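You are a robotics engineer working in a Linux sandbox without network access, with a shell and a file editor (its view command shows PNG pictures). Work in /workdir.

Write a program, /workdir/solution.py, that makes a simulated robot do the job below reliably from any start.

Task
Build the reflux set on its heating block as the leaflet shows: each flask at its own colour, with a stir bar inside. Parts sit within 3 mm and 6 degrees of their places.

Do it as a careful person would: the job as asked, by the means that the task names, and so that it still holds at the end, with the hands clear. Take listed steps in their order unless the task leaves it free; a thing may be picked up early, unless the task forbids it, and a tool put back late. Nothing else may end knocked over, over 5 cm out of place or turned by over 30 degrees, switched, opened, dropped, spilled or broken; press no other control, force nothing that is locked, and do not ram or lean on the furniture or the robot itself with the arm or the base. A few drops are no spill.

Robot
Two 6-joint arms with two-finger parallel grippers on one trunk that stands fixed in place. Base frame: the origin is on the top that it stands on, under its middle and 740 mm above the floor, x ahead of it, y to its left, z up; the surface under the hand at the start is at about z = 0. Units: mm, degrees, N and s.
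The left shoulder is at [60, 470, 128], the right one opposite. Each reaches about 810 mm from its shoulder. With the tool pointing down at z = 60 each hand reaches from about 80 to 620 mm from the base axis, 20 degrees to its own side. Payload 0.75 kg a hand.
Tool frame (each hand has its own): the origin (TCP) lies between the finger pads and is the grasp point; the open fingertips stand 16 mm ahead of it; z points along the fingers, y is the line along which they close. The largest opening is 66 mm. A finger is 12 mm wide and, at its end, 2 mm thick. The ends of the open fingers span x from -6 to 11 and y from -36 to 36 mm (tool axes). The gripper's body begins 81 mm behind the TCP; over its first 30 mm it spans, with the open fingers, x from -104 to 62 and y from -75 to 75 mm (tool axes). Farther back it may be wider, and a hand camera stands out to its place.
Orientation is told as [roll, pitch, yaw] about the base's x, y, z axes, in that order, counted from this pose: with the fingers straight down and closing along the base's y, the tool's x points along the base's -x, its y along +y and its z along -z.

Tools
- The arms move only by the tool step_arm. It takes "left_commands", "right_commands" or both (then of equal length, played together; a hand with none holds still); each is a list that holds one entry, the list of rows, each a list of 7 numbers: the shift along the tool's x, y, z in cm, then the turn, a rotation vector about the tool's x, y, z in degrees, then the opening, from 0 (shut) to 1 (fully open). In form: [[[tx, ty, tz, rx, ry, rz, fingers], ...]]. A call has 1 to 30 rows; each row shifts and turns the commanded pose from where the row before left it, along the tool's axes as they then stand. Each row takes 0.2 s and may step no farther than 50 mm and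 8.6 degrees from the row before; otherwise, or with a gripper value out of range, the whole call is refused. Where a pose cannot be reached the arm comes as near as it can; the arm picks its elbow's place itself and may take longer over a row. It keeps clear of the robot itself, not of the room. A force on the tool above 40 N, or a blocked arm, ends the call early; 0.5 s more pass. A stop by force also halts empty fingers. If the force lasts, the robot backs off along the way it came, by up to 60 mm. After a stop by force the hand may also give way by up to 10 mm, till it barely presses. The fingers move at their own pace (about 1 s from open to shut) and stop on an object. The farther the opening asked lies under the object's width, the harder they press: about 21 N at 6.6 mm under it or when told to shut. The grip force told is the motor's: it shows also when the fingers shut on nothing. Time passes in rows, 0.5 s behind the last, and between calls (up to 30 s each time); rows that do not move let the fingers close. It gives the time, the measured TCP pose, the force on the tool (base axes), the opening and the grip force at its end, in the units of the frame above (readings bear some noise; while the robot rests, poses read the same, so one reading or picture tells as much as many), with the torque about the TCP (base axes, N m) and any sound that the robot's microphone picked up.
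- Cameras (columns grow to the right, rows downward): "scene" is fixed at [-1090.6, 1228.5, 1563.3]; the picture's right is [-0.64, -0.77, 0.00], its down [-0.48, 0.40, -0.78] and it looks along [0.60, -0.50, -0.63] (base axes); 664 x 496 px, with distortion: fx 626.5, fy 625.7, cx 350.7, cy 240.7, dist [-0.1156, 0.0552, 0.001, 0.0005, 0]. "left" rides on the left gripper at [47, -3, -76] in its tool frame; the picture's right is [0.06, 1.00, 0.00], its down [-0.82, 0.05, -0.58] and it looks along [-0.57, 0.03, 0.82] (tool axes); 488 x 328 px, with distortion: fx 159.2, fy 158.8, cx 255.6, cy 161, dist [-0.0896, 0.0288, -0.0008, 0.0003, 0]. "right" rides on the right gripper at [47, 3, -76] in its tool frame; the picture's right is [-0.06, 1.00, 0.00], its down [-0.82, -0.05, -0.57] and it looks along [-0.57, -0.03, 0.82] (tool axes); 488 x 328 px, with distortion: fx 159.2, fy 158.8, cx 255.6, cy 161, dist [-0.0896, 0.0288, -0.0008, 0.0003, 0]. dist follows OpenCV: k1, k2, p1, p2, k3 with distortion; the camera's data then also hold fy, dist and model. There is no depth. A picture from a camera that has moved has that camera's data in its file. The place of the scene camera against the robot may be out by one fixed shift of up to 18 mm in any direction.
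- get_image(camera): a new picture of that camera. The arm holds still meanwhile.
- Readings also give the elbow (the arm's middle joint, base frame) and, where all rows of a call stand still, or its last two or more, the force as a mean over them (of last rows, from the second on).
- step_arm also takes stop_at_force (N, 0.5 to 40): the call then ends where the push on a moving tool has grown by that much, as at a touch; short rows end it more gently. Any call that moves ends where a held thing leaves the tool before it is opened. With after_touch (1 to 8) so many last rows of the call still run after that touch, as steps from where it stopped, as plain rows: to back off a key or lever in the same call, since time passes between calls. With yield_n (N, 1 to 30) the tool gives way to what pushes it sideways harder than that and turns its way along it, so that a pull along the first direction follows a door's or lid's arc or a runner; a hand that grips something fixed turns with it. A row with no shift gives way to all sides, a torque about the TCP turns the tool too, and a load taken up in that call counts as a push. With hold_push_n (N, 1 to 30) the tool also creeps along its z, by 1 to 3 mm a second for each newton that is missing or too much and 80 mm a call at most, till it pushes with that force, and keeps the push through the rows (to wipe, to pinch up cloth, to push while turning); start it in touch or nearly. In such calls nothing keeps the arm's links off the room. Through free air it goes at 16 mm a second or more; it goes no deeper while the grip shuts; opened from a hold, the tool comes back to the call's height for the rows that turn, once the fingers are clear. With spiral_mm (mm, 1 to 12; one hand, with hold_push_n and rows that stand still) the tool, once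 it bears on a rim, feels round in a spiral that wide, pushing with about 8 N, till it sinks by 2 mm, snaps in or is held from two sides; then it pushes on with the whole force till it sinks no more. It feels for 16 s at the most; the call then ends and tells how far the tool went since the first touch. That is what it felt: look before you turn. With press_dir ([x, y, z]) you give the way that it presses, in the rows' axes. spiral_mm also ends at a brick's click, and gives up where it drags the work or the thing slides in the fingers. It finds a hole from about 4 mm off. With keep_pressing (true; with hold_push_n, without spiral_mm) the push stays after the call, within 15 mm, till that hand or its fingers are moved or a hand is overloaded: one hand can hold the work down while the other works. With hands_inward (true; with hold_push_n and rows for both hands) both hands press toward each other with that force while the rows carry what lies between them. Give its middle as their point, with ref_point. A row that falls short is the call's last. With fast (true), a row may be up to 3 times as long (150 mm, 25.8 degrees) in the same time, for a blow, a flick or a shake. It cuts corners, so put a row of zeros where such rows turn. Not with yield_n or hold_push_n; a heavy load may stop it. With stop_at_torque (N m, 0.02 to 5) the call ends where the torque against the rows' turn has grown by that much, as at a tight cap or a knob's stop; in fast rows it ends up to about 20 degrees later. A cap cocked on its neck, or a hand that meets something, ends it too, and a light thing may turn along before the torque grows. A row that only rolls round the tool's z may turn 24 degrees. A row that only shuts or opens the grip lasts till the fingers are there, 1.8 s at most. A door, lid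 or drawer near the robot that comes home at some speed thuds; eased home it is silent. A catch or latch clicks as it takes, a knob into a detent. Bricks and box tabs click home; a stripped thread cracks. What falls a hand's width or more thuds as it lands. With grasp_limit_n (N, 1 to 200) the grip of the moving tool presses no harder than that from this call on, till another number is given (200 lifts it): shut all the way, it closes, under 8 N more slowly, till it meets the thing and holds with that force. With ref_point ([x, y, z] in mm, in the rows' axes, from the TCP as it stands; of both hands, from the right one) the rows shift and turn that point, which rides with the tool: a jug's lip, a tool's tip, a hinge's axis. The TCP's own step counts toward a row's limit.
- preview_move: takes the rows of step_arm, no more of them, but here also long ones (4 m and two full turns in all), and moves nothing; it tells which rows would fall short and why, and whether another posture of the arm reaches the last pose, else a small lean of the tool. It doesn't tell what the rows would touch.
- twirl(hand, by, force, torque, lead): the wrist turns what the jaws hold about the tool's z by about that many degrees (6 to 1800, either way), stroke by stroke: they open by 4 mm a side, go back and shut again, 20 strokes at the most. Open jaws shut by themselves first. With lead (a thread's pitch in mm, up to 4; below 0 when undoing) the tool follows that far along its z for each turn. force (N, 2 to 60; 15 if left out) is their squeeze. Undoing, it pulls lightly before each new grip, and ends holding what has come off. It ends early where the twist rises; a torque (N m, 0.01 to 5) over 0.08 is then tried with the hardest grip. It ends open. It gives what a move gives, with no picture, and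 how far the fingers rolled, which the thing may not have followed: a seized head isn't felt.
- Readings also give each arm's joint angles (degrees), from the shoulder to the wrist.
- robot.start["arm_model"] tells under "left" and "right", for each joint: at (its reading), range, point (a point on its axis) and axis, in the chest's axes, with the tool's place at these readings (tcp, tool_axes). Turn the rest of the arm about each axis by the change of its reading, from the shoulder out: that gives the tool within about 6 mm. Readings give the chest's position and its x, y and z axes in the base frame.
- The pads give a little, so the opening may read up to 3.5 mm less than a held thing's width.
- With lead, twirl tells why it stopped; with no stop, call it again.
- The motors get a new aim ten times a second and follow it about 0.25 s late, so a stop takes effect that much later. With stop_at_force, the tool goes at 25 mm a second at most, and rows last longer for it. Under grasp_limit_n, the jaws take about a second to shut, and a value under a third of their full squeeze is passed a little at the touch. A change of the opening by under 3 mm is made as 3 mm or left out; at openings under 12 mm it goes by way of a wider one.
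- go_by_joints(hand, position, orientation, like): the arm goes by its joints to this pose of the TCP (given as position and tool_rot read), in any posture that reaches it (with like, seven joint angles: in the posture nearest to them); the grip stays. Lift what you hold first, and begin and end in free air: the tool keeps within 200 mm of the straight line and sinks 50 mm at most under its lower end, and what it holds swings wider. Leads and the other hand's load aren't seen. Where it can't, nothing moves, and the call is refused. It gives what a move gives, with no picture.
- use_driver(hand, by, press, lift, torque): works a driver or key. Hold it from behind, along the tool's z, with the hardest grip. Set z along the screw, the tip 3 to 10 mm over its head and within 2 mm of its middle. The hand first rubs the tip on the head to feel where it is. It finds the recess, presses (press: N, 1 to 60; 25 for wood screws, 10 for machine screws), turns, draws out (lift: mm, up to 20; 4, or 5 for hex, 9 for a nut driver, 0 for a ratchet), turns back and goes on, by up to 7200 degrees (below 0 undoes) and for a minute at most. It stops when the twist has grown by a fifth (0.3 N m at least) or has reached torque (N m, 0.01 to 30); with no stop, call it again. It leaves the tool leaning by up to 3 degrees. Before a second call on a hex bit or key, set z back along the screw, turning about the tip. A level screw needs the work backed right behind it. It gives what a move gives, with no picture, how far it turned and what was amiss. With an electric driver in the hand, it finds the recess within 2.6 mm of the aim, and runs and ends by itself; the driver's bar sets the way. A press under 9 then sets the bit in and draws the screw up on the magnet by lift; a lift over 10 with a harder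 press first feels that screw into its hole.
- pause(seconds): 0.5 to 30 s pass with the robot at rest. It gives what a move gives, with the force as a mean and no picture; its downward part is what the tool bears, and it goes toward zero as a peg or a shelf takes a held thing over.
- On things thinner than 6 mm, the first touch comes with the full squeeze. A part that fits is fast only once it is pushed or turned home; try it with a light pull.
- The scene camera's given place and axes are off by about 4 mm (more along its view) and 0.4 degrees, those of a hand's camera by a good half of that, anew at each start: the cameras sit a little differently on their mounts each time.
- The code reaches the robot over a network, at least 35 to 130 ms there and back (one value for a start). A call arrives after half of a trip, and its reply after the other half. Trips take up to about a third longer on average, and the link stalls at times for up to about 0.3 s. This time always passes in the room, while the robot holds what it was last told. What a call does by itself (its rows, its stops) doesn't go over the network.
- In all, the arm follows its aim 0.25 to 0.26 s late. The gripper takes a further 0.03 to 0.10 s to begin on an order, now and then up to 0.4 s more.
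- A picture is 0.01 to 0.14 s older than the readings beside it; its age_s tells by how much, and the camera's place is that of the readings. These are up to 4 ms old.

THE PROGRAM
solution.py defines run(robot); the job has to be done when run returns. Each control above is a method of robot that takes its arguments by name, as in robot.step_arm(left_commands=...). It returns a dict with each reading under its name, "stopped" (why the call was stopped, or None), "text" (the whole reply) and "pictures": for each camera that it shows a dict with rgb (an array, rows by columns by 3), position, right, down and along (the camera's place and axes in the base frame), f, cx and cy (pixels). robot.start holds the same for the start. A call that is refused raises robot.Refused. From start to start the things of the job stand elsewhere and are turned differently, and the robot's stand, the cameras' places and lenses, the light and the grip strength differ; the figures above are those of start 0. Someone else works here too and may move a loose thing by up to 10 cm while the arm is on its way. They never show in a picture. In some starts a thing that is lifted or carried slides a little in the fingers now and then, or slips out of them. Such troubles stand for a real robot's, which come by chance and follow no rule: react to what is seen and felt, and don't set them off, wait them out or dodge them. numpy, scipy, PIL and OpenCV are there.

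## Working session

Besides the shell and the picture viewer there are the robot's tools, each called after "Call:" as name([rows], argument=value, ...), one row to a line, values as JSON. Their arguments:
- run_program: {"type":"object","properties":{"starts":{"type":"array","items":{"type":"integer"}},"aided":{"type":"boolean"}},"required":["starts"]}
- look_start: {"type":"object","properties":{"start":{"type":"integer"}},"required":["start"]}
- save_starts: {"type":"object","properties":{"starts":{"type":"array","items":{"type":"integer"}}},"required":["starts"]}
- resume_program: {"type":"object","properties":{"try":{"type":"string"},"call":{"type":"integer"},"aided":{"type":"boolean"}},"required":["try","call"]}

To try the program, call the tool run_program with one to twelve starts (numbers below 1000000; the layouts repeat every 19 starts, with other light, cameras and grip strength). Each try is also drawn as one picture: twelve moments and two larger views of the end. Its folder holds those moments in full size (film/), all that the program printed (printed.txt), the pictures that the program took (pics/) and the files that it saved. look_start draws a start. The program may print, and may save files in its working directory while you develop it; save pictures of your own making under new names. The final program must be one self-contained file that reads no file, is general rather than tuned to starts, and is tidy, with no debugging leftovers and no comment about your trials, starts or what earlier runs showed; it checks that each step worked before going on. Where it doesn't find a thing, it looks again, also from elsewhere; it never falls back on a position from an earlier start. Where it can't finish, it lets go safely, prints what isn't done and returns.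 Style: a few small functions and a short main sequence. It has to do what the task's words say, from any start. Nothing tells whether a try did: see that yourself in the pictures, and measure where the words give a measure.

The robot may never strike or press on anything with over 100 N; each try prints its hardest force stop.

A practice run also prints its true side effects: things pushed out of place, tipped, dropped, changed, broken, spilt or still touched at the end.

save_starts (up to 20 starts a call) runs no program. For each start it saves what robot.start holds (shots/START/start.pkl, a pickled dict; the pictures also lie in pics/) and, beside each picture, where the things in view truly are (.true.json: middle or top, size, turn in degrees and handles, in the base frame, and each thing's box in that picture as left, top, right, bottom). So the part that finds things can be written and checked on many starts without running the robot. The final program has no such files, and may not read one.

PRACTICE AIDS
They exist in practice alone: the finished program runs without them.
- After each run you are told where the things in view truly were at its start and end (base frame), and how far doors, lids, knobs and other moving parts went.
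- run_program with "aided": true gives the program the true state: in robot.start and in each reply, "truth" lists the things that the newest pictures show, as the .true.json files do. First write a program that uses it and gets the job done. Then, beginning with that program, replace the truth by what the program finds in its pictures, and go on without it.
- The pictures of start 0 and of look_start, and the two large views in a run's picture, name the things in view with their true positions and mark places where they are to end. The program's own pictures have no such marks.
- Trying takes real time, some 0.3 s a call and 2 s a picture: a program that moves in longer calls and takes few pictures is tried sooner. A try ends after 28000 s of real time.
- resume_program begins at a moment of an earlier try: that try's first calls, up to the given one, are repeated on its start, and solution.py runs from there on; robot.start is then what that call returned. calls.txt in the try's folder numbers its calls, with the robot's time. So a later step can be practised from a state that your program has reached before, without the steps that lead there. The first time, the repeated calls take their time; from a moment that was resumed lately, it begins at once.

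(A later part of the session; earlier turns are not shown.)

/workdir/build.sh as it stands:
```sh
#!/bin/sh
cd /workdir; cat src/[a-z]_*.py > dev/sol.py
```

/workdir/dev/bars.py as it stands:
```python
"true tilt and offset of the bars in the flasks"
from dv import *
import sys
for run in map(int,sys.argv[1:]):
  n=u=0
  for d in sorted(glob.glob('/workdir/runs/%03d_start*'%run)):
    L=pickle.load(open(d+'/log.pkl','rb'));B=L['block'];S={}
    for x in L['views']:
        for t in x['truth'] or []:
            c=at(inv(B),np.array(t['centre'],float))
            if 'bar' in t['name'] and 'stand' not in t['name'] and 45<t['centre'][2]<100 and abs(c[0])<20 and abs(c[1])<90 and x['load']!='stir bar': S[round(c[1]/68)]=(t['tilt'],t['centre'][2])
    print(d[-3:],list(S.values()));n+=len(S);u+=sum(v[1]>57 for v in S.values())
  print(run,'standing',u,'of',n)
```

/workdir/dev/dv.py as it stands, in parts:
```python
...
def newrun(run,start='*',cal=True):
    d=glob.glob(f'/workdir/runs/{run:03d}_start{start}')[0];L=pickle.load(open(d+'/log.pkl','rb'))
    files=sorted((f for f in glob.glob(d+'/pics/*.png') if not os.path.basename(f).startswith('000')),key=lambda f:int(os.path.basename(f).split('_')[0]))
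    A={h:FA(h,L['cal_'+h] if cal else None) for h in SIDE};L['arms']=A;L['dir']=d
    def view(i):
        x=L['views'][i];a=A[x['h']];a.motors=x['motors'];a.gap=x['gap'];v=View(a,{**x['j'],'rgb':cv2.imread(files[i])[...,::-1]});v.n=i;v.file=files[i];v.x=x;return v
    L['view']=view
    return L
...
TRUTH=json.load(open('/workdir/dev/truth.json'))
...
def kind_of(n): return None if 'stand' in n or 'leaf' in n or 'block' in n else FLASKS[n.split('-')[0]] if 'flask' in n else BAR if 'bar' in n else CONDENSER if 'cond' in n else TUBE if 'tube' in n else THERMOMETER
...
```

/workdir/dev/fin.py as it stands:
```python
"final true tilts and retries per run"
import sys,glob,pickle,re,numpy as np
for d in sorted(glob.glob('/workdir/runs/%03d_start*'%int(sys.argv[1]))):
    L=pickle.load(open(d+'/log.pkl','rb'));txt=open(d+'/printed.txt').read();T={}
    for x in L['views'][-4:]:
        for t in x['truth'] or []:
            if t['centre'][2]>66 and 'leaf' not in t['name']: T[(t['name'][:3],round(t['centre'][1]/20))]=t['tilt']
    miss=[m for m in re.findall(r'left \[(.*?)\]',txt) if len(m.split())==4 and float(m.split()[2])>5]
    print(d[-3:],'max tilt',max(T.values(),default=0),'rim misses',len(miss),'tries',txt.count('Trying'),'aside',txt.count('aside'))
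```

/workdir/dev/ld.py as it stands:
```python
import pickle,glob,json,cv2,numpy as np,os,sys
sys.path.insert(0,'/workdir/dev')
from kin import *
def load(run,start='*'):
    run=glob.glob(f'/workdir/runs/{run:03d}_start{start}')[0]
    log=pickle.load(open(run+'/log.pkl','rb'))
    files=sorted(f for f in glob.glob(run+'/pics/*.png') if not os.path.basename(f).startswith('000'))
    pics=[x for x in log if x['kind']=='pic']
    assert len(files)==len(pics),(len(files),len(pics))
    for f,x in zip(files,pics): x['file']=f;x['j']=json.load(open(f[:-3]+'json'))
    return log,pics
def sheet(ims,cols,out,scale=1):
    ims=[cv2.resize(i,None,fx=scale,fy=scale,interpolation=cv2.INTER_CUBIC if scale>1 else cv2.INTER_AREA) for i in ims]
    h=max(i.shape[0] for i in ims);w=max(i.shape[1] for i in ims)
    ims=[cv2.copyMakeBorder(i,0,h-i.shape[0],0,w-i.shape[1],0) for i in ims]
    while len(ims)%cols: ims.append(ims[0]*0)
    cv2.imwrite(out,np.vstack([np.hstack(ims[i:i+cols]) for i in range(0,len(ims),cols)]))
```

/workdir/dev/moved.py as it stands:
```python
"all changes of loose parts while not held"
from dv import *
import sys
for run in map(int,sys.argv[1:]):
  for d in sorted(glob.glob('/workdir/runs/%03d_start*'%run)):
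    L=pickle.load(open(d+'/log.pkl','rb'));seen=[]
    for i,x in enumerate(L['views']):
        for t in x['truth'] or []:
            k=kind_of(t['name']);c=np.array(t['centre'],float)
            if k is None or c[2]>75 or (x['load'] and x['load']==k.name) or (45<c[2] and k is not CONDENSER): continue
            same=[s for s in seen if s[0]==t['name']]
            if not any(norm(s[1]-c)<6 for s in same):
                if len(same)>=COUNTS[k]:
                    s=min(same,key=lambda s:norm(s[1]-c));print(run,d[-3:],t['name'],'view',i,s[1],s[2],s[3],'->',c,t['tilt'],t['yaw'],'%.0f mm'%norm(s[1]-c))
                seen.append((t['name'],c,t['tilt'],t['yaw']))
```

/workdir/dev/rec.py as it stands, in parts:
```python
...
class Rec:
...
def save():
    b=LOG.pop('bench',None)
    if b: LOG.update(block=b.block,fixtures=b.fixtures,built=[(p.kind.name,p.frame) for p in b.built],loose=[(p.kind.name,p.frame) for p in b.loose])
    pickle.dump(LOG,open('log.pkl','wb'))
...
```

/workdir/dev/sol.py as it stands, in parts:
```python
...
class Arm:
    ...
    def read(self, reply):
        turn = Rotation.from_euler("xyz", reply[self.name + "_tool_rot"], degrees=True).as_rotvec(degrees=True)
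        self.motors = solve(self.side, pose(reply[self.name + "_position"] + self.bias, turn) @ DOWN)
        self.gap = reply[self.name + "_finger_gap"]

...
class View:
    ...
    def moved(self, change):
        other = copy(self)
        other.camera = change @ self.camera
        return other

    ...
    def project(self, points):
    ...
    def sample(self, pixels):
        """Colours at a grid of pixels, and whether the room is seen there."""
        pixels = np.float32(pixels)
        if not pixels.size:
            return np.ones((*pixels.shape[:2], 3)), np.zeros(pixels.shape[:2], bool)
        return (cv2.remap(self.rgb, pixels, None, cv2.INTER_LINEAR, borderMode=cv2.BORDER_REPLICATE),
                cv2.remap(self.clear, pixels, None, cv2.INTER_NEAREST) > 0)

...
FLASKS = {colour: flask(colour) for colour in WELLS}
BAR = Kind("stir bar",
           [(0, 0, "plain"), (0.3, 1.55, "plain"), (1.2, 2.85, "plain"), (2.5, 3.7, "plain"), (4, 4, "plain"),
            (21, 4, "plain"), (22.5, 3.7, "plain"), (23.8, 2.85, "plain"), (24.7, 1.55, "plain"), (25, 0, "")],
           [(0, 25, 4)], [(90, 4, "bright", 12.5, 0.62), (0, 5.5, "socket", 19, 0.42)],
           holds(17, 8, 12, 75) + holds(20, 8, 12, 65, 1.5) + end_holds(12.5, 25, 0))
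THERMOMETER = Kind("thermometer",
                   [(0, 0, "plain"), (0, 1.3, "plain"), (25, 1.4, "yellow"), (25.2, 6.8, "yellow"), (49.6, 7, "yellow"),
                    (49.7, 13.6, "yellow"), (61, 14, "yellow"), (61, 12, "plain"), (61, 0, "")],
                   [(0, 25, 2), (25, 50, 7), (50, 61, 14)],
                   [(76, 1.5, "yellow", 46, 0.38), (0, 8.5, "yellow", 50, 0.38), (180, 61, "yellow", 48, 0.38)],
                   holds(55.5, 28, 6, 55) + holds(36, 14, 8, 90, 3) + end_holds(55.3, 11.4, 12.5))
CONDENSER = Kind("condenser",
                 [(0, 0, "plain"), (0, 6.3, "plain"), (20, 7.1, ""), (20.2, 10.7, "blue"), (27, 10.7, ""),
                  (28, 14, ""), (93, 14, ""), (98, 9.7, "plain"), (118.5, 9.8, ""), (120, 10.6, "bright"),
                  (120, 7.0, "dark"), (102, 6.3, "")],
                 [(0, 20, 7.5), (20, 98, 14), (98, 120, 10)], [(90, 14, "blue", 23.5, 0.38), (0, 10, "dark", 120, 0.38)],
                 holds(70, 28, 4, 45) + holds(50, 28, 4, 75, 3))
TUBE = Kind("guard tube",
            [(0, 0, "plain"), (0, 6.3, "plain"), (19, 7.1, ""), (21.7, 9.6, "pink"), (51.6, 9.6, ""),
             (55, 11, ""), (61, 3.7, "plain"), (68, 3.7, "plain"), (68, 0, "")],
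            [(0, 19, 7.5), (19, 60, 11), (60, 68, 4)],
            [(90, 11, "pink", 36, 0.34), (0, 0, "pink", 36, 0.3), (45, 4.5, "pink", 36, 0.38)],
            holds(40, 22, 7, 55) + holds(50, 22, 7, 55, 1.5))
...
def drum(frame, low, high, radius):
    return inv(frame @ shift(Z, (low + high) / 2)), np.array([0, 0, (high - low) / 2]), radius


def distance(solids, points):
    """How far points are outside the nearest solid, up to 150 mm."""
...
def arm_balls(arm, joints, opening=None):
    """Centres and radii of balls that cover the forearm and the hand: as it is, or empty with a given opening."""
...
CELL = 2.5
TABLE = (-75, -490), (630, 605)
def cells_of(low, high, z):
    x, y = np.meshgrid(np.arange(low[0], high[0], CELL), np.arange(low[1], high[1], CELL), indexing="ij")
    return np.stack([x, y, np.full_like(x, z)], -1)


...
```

View /tmp/necks.png

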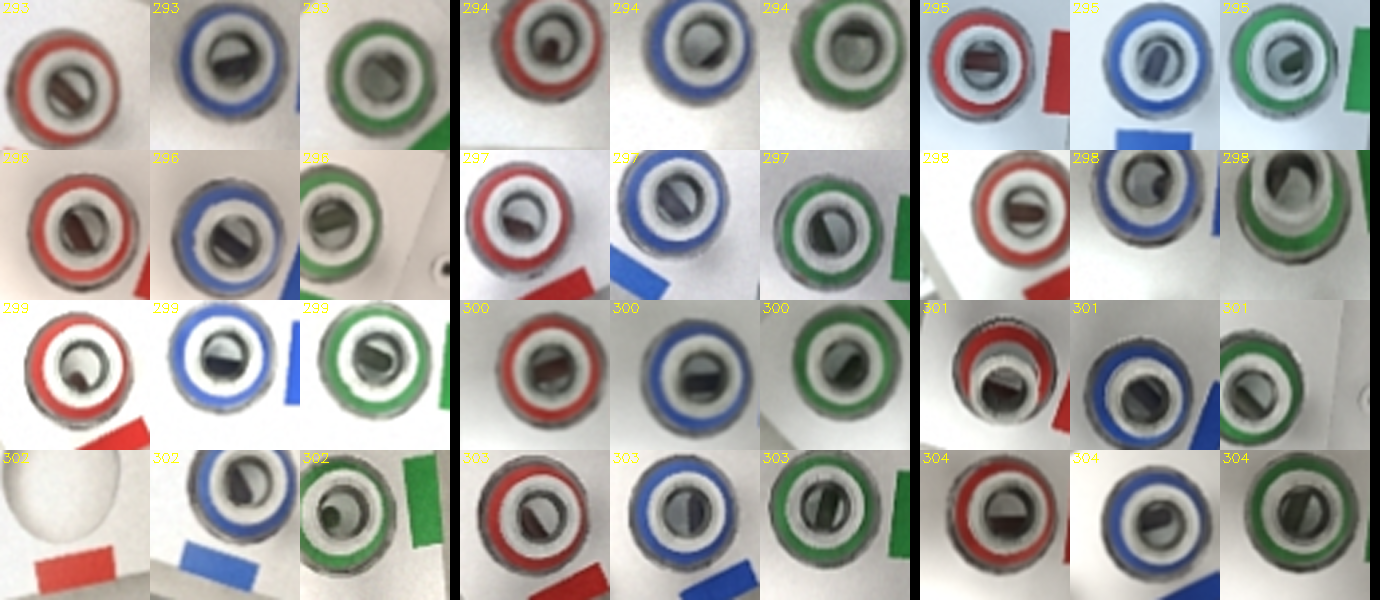

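```bash
cd /workdir/dev && cat > t_risk.py <<'E'
"chance that the hand, at its two close looks, touches a part that was moved by 50..100 mm"
from dv import *
import re,sys,collections
KINDS={k.name:k for k in [*FLASKS.values(),BAR,THERMOMETER,CONDENSER,TUBE]}
rng=np.random.default_rng(0);R=collections.defaultdict(list)
for run in map(int,sys.argv[1:]):
  for d in sorted(glob.glob('/workdir/runs/%03d_start*'%run)):
    L=newrun(run,d[-3:])
    for name,h,mid,v in re.findall(r'\n\d+ ([a-z ]+) (left|right) \[(.*?)\] view (\d+)',open(d+'/printed.txt').read()):
        k=KINDS[name];mid=np.array(mid.split(),float);v=int(v);a=L['arms'][h];a.gap=66
        if k is CONDENSER: continue
        ang=rng.uniform(0,2*np.pi,300);r=rng.uniform(50,100,300);P=mid*(1,1,0)+np.c_[r*np.cos(ang),r*np.sin(ang),0*r]
        P=P[distance(L['fixtures'],P+5*Z)>k.width]
        up=mid[2]>25;bulk=k.bulk if up else [(0,2*mid[2]+4,k.length/2)]
        o=[]
        for i in (v,v+1):
            c,rad=arm_balls(a,L['views'][i]['motors']+a.offset)
            g=(distance([drum(np.eye(4),*b) for b in bulk],c[None]-P[:,None])-rad).min(1);o+=[(g<2).mean(),(c[:,2]-rad).min()]
        R[name.split()[-1]+(' up' if up else ' low')].append(o)
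for n,o in R.items():
    o=np.array(o);print(n,len(o),'hit1 %.3f hit2 %.3f'%(o[:,0].mean(),o[:,2].mean()),'low1',np.percentile(o[:,1],[0,25,50,75]),'low2',np.percentile(o[:,3],[0,25,50,75]))
E
python3 t_risk.py 19 21 24
```

```text
flask up 115 hit1 0.000 hit2 0.000 low1 [79.97 87.32 89.07 91.21] low2 [77.24 87.16 88.46 90.1 ]
bar low 112 hit1 0.000 hit2 0.000 low1 [27.81 33.87 39.56 43.03] low2 [26.86 38.95 40.77 43.42]
thermometer low 34 hit1 0.000 hit2 0.000 low1 [27.32 36.89 40.65 43.93] low2 [29.78 42.65 43.79 44.87]
tube up 95 hit1 0.000 hit2 0.001 low1 [79.58 84.82 89.71 92.59] low2 [53.19 81.52 83.99 90.63]
tube low 10 hit1 0.000 hit2 0.000 low1 [37.72 39.79 44.49 46.96] low2 [44.85 46.86 47.23 48.24]
thermometer up 2 hit1 0.000 hit2 0.000 low1 [95.98 96.11 96.23 96.36] low2 [94.34 94.78 95.22 95.65]
```

View /workdir/start0/pics/000_scene.png

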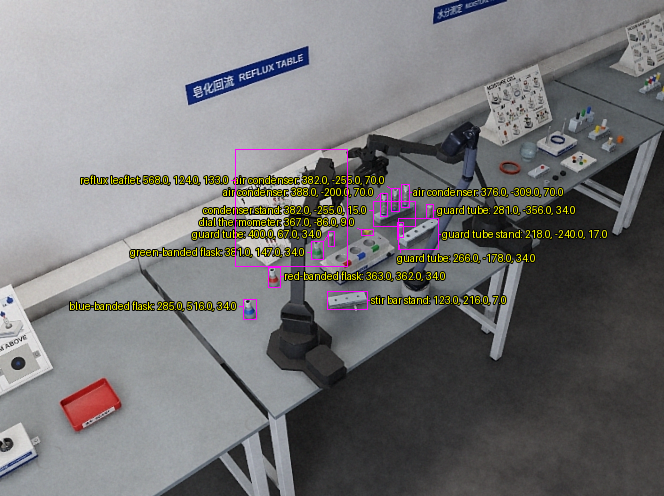

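```bash
cd /workdir/dev && python3 - <<'E'
from dv import *
import collections
E=collections.defaultdict(list)
for s,T in TRUTH.items():
    for t in T:
        k=kind_of(t['name'])
        if k: E[k.name.split()[-1]].append(t['centre'][:2])
for n,P in E.items():
    P=np.array(P);print(n,P.min(0),P.max(0))
L=newrun(24,304);V=[L['view'](i) for i in range(0,64)]
cells=cells_of((-300,-800),(900,900),0)
tot=np.zeros((*cells.shape[:2],3));w=np.full(cells.shape[:2],1e-3)
for v in V:
    eye=v.camera[:3,3];c,cl=v.sample(v.project(cells));away=norm(eye-cells,axis=-1);sh=cl*eye[2]/away*(100/(away+150))**4*100
    tot+=sh[...,None]*c;w+=sh
im=np.uint8(np.clip(tot/w[...,None]*125,0,255))[...,::-1].copy()
f=lambda x,y:(int((y+800)/CELL),int((x+300)/CELL))
cv2.rectangle(im,f(*TABLE[0]),f(*TABLE[1]),(0,0,255),1)
cv2.imwrite('/tmp/a.png',cv2.resize(im[::-1,::-1],None,fx=1.6,fy=1.6))
E
```

```text
flask [231.  82.] [538. 516.]
bar [-15.  79.] [419. 441.]
condenser [ 258. -362.] [469. -59.]
tube [ -38. -376.] [475. 120.]
thermometer [  37. -860.] [484. -58.]
```

View /tmp/a.png

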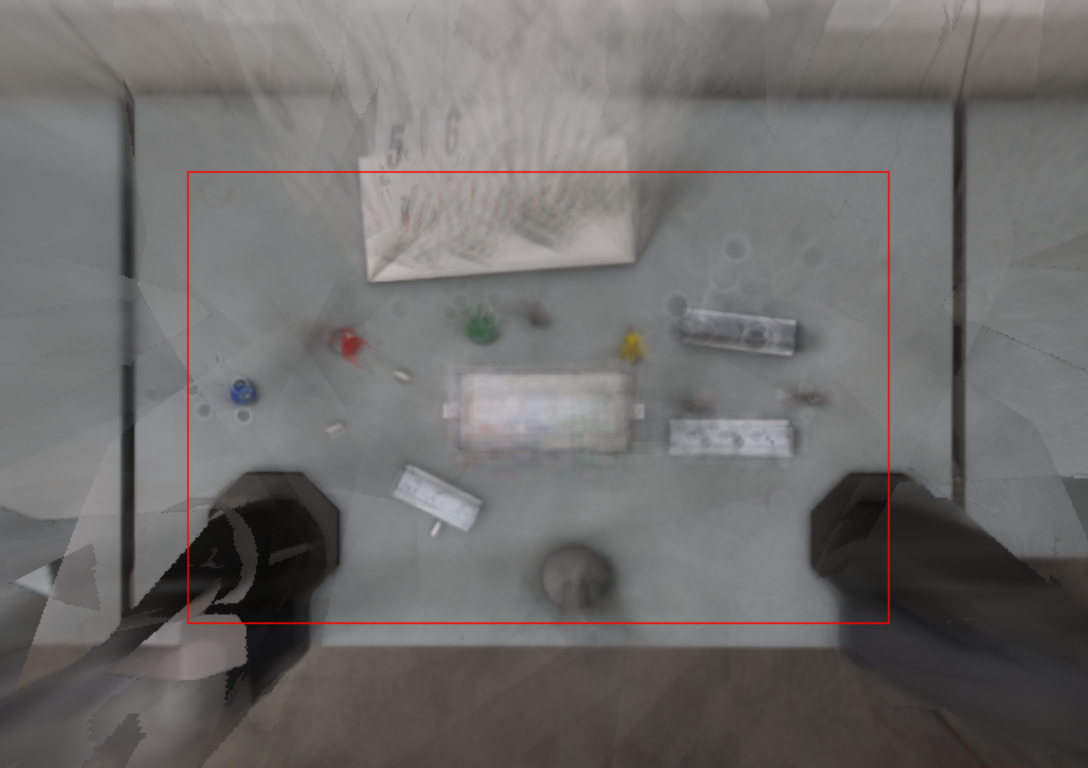

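```bash
cd /workdir && sed -i 's/^TABLE = .*/TABLE = (-90, -520), (660, 645)/' src/f_find.py && ./build.sh && cat par2.sh dev/t_detect.py && cp -r dev/bench /tmp/bench_bak && (time ./par2.sh t_detect.py) > /tmp/detect.txt 2>&1; tail -50 /tmp/detect.txt | cut -c1-200
```

```text
#!/bin/sh
export OMP_NUM_THREADS=1 OPENBLAS_NUM_THREADS=1; cd /workdir/dev
python3 $1 0 > /tmp/o1 2>&1 &
python3 $1 1 > /tmp/o2 2>&1; wait; cat /tmp/o1 /tmp/o2
from cands import *
import sys
for run,s in SETS[int(sys.argv[1])::2] if len(sys.argv)<3 else [(int(sys.argv[1]),int(sys.argv[2]))]:
    L=load_set(run,s);V=L['V'];B=L['block'];T=true_things(s,B);D=dict(T);t=time.time();o=[]
    try: FX,so,parts=find_fixtures(V,B)
    except Failed as e: print(run,s,e);continue
    for k,cnt in COUNTS.items():
        m=cnt-sum(p.kind is k for p in parts)
        if m: parts+=search(k,m,V,FX+[x for p in parts for x in p.solids()],so)
        R=[p for p in parts if p.kind is k];tr=[F[:3,3] for n,F in T if kind_of(n) is k]
        d=[min(norm(p.middle-x) for x in tr) for p in R]
        o.append(k.name[:3]+' '+' '.join('%d%s'%(p.share*100,'' if e<4 else '!%.0f'%e) for p,e in zip(R,d))+' MISS'*(cnt-len(R)))
    if run<12: pickle.dump((B,FX,so,[(p.kind.name,p.frame) for p in parts]),open(f'/workdir/dev/bench/bench{s-190}.pk','wb'))
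    print(run,s,s%19,'|'.join(o),'%.0fs'%(time.time()-t),flush=True)
Still running in the background as job /tmp/bash_jobs.1000/0b750a0caa3b (pid 8627).
```

```bash
cat /tmp/detect.txt | cut -c1-150
```

```text
10 190 0 red 81|blu 81|gre 79|the 62|con 65 65 65|gua 65 54 48|sti 90 89 89 33s
10 192 2 red 78|blu 79|gre 80|the 66|con 68 66 61|gua 65 55 50|sti 95 95 64 39s
10 194 4 red 72|blu 76|gre 74|the 62|con 67 64 60|gua 53 43 40|sti 88 78 77 36s
10 196 6 red 77|blu 79|gre 79|the 64|con 73 65 65|gua 63 59 50|sti 93 67 83 38s
10 198 8 red 72|blu 76|gre 74|the 68|con 72 71 61|gua 67 59 62!4|sti 94 88 87 37s
11 200 10 red 79|blu 78|gre 82|the 63|con 68 68 63|gua 61 61 51|sti 94 93 91 39s
11 202 12 red 79|blu 81|gre 78|the 51|con 67 65 62|gua 56 50 46|sti 93 91 87 40s
11 204 14 red 73|blu 77|gre 73|the 60|con 67 67 66|gua 58 55 52|sti 94 85 83 29s
11 206 16 red 72|blu 74|gre 77|the 55|con 60 56 52|gua 58 53 52|sti 89 84 80 33s
11 208 18 red 82|blu 81|gre 84|the 54|con 70 66 64|gua 62 58 49|sti 96 92 91 43s
16 210 1 red 81|blu 81|gre 75|the 66|con 65 64 63|gua 50 48 43|sti 95 93 86 35s
16 213 4 red 78|blu 83|gre 80|the 61|con 65 64 64|gua 68 48 45|sti 94 80 77 36s
17 216 7 red 85|blu 81|gre 83|the 62|con 66 64 63|gua 73 59 52|sti 96 89 66 30s
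17 219 10 red 75|blu 74|gre 78|the 63|con 68 63 58|gua 51 47 43|sti 95 89 83 33s
17 221 12 red 82|blu 86|gre 80|the 58|con 74 71 65|gua 69 61 58|sti 95 92 90 33s
17 223 14 red 77|blu 78|gre 79|the 61|con 69 66 65|gua 56 54 48|sti 89 88 81 31s
17 225 16 red 73|blu 81|gre 79|the 60|con 67 67 61|gua 62 60 53|sti 90 83 83 29s
17 227 18 red 84|blu 86|gre 84|the 66|con 65 64 60|gua 61 60 51|sti 96 94 92 27s
10 191 1 red 73|blu 71|gre 79|the 60|con 72 68 62|gua 56 53 52|sti 94 88 86 33s
10 193 3 red 77|blu 81|gre 82|the 56|con 68 65 56|gua 66 53 43|sti 91 90 81 32s
10 195 5 red 82|blu 81|gre 77|the 66|con 70 68 58|gua 62 55 52|sti 95 94 88 39s
10 197 7 red 85|blu 79|gre 81|the 65|con 72 69 67|gua 71 53 52|sti 89 86 56 37s
10 199 9 red 83|blu 84|gre 82|the 65|con 74 74 65|gua 57 53 52|sti 91 88 82 37s
11 201 11 red 71|blu 79|gre 75|the 61|con 72 69 69|gua 65 61 56|sti 98 96 92 32s
11 203 13 red 82|blu 86|gre 81|the 68|con 69 63 63|gua 73 57 45|sti 89 83 79 35s
11 205 15 red 74|blu 72|gre 80|the 67|con 67 65 65|gua 58 57 53|sti 93 62 81 38s
11 207 17 red 83|blu 80|gre 78|the 64|con 67 67 65|gua 65 49 44|sti 89 87 64 36s
16 209 0 red 82|blu 79|gre 80|the 68|con 73 68 67|gua 74 67 62|sti 94 92 90 38s
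16 211 2 red 77|blu 79|gre 83|the 64|con 73 69 66|gua 72 57 56|sti 94 71 89 43s
17 215 6 red 78|blu 84|gre 80|the 60|con 72 71 70|gua 59 53 43|sti 69 78 76 35s
17 217 8 red 79|blu 78|gre 81|the 65|con 64 58 57|gua 52 55 48|sti 91 89 83 36s
17 220 11 red 80|blu 75|gre 81|the 62|con 71 66 61|gua 66 61 49|sti 93 88 79 31s
17 222 13 red 79|blu 79|gre 80|the 72|con 69 68 53|gua 67 56 54|sti 95 94 93 32s
17 224 15 red 71|blu 71|gre 75|the 68|con 71 69 63|gua 52 50 51|sti 89 65 84 31s
17 226 17 red 75|blu 69|gre 74|the 66|con 69 67 66|gua 57 45 44|sti 93 86 53 29s

real	10m59.306s
user	21m7.240s
sys	0m7.171s
```

```bash
cd /workdir && cat > dev/x4.py <<'E'
from rec import *
import contextlib
def run(robot):
    robot=Rec(robot);t=time.time()
    try:
        with open('out.txt','w') as f, contextlib.redirect_stdout(f): sol.run(robot)
    finally:
        save();print(*[l for l in open('out.txt') if l.startswith(('Try','Stop','Not','The','!!'))],'END t',robot.t,'real %.0f'%(time.time()-t))
E
cat > dev/after.sh <<'E'
#!/bin/sh
# after an aided run N: restore logs and summarise
cd /workdir; for d in runs/$(printf %03d $1)_start*; do [ -f $d/out.txt ] && cp $d/out.txt $d/printed.txt; done
cd dev; python3 fin.py $1 | tr '\n' ';' | sed 's/max tilt/T/g;s/rim misses/M/g'; echo; python3 moved.py $1; python3 bars.py $1 | grep -v '(9., 5..0), (9., 5..0), (9., 5..0)'; grep -c TAKEN ../runs/$(printf %03d $1)_start*/printed.txt | sed 's/.*start//;s/.printed.txt//' | tr '\n' ' '
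E
chmod +x dev/after.sh; cat solution.py
```

```text
import sys
sys.path.insert(0,'/workdir/dev')
from x4 import run
```

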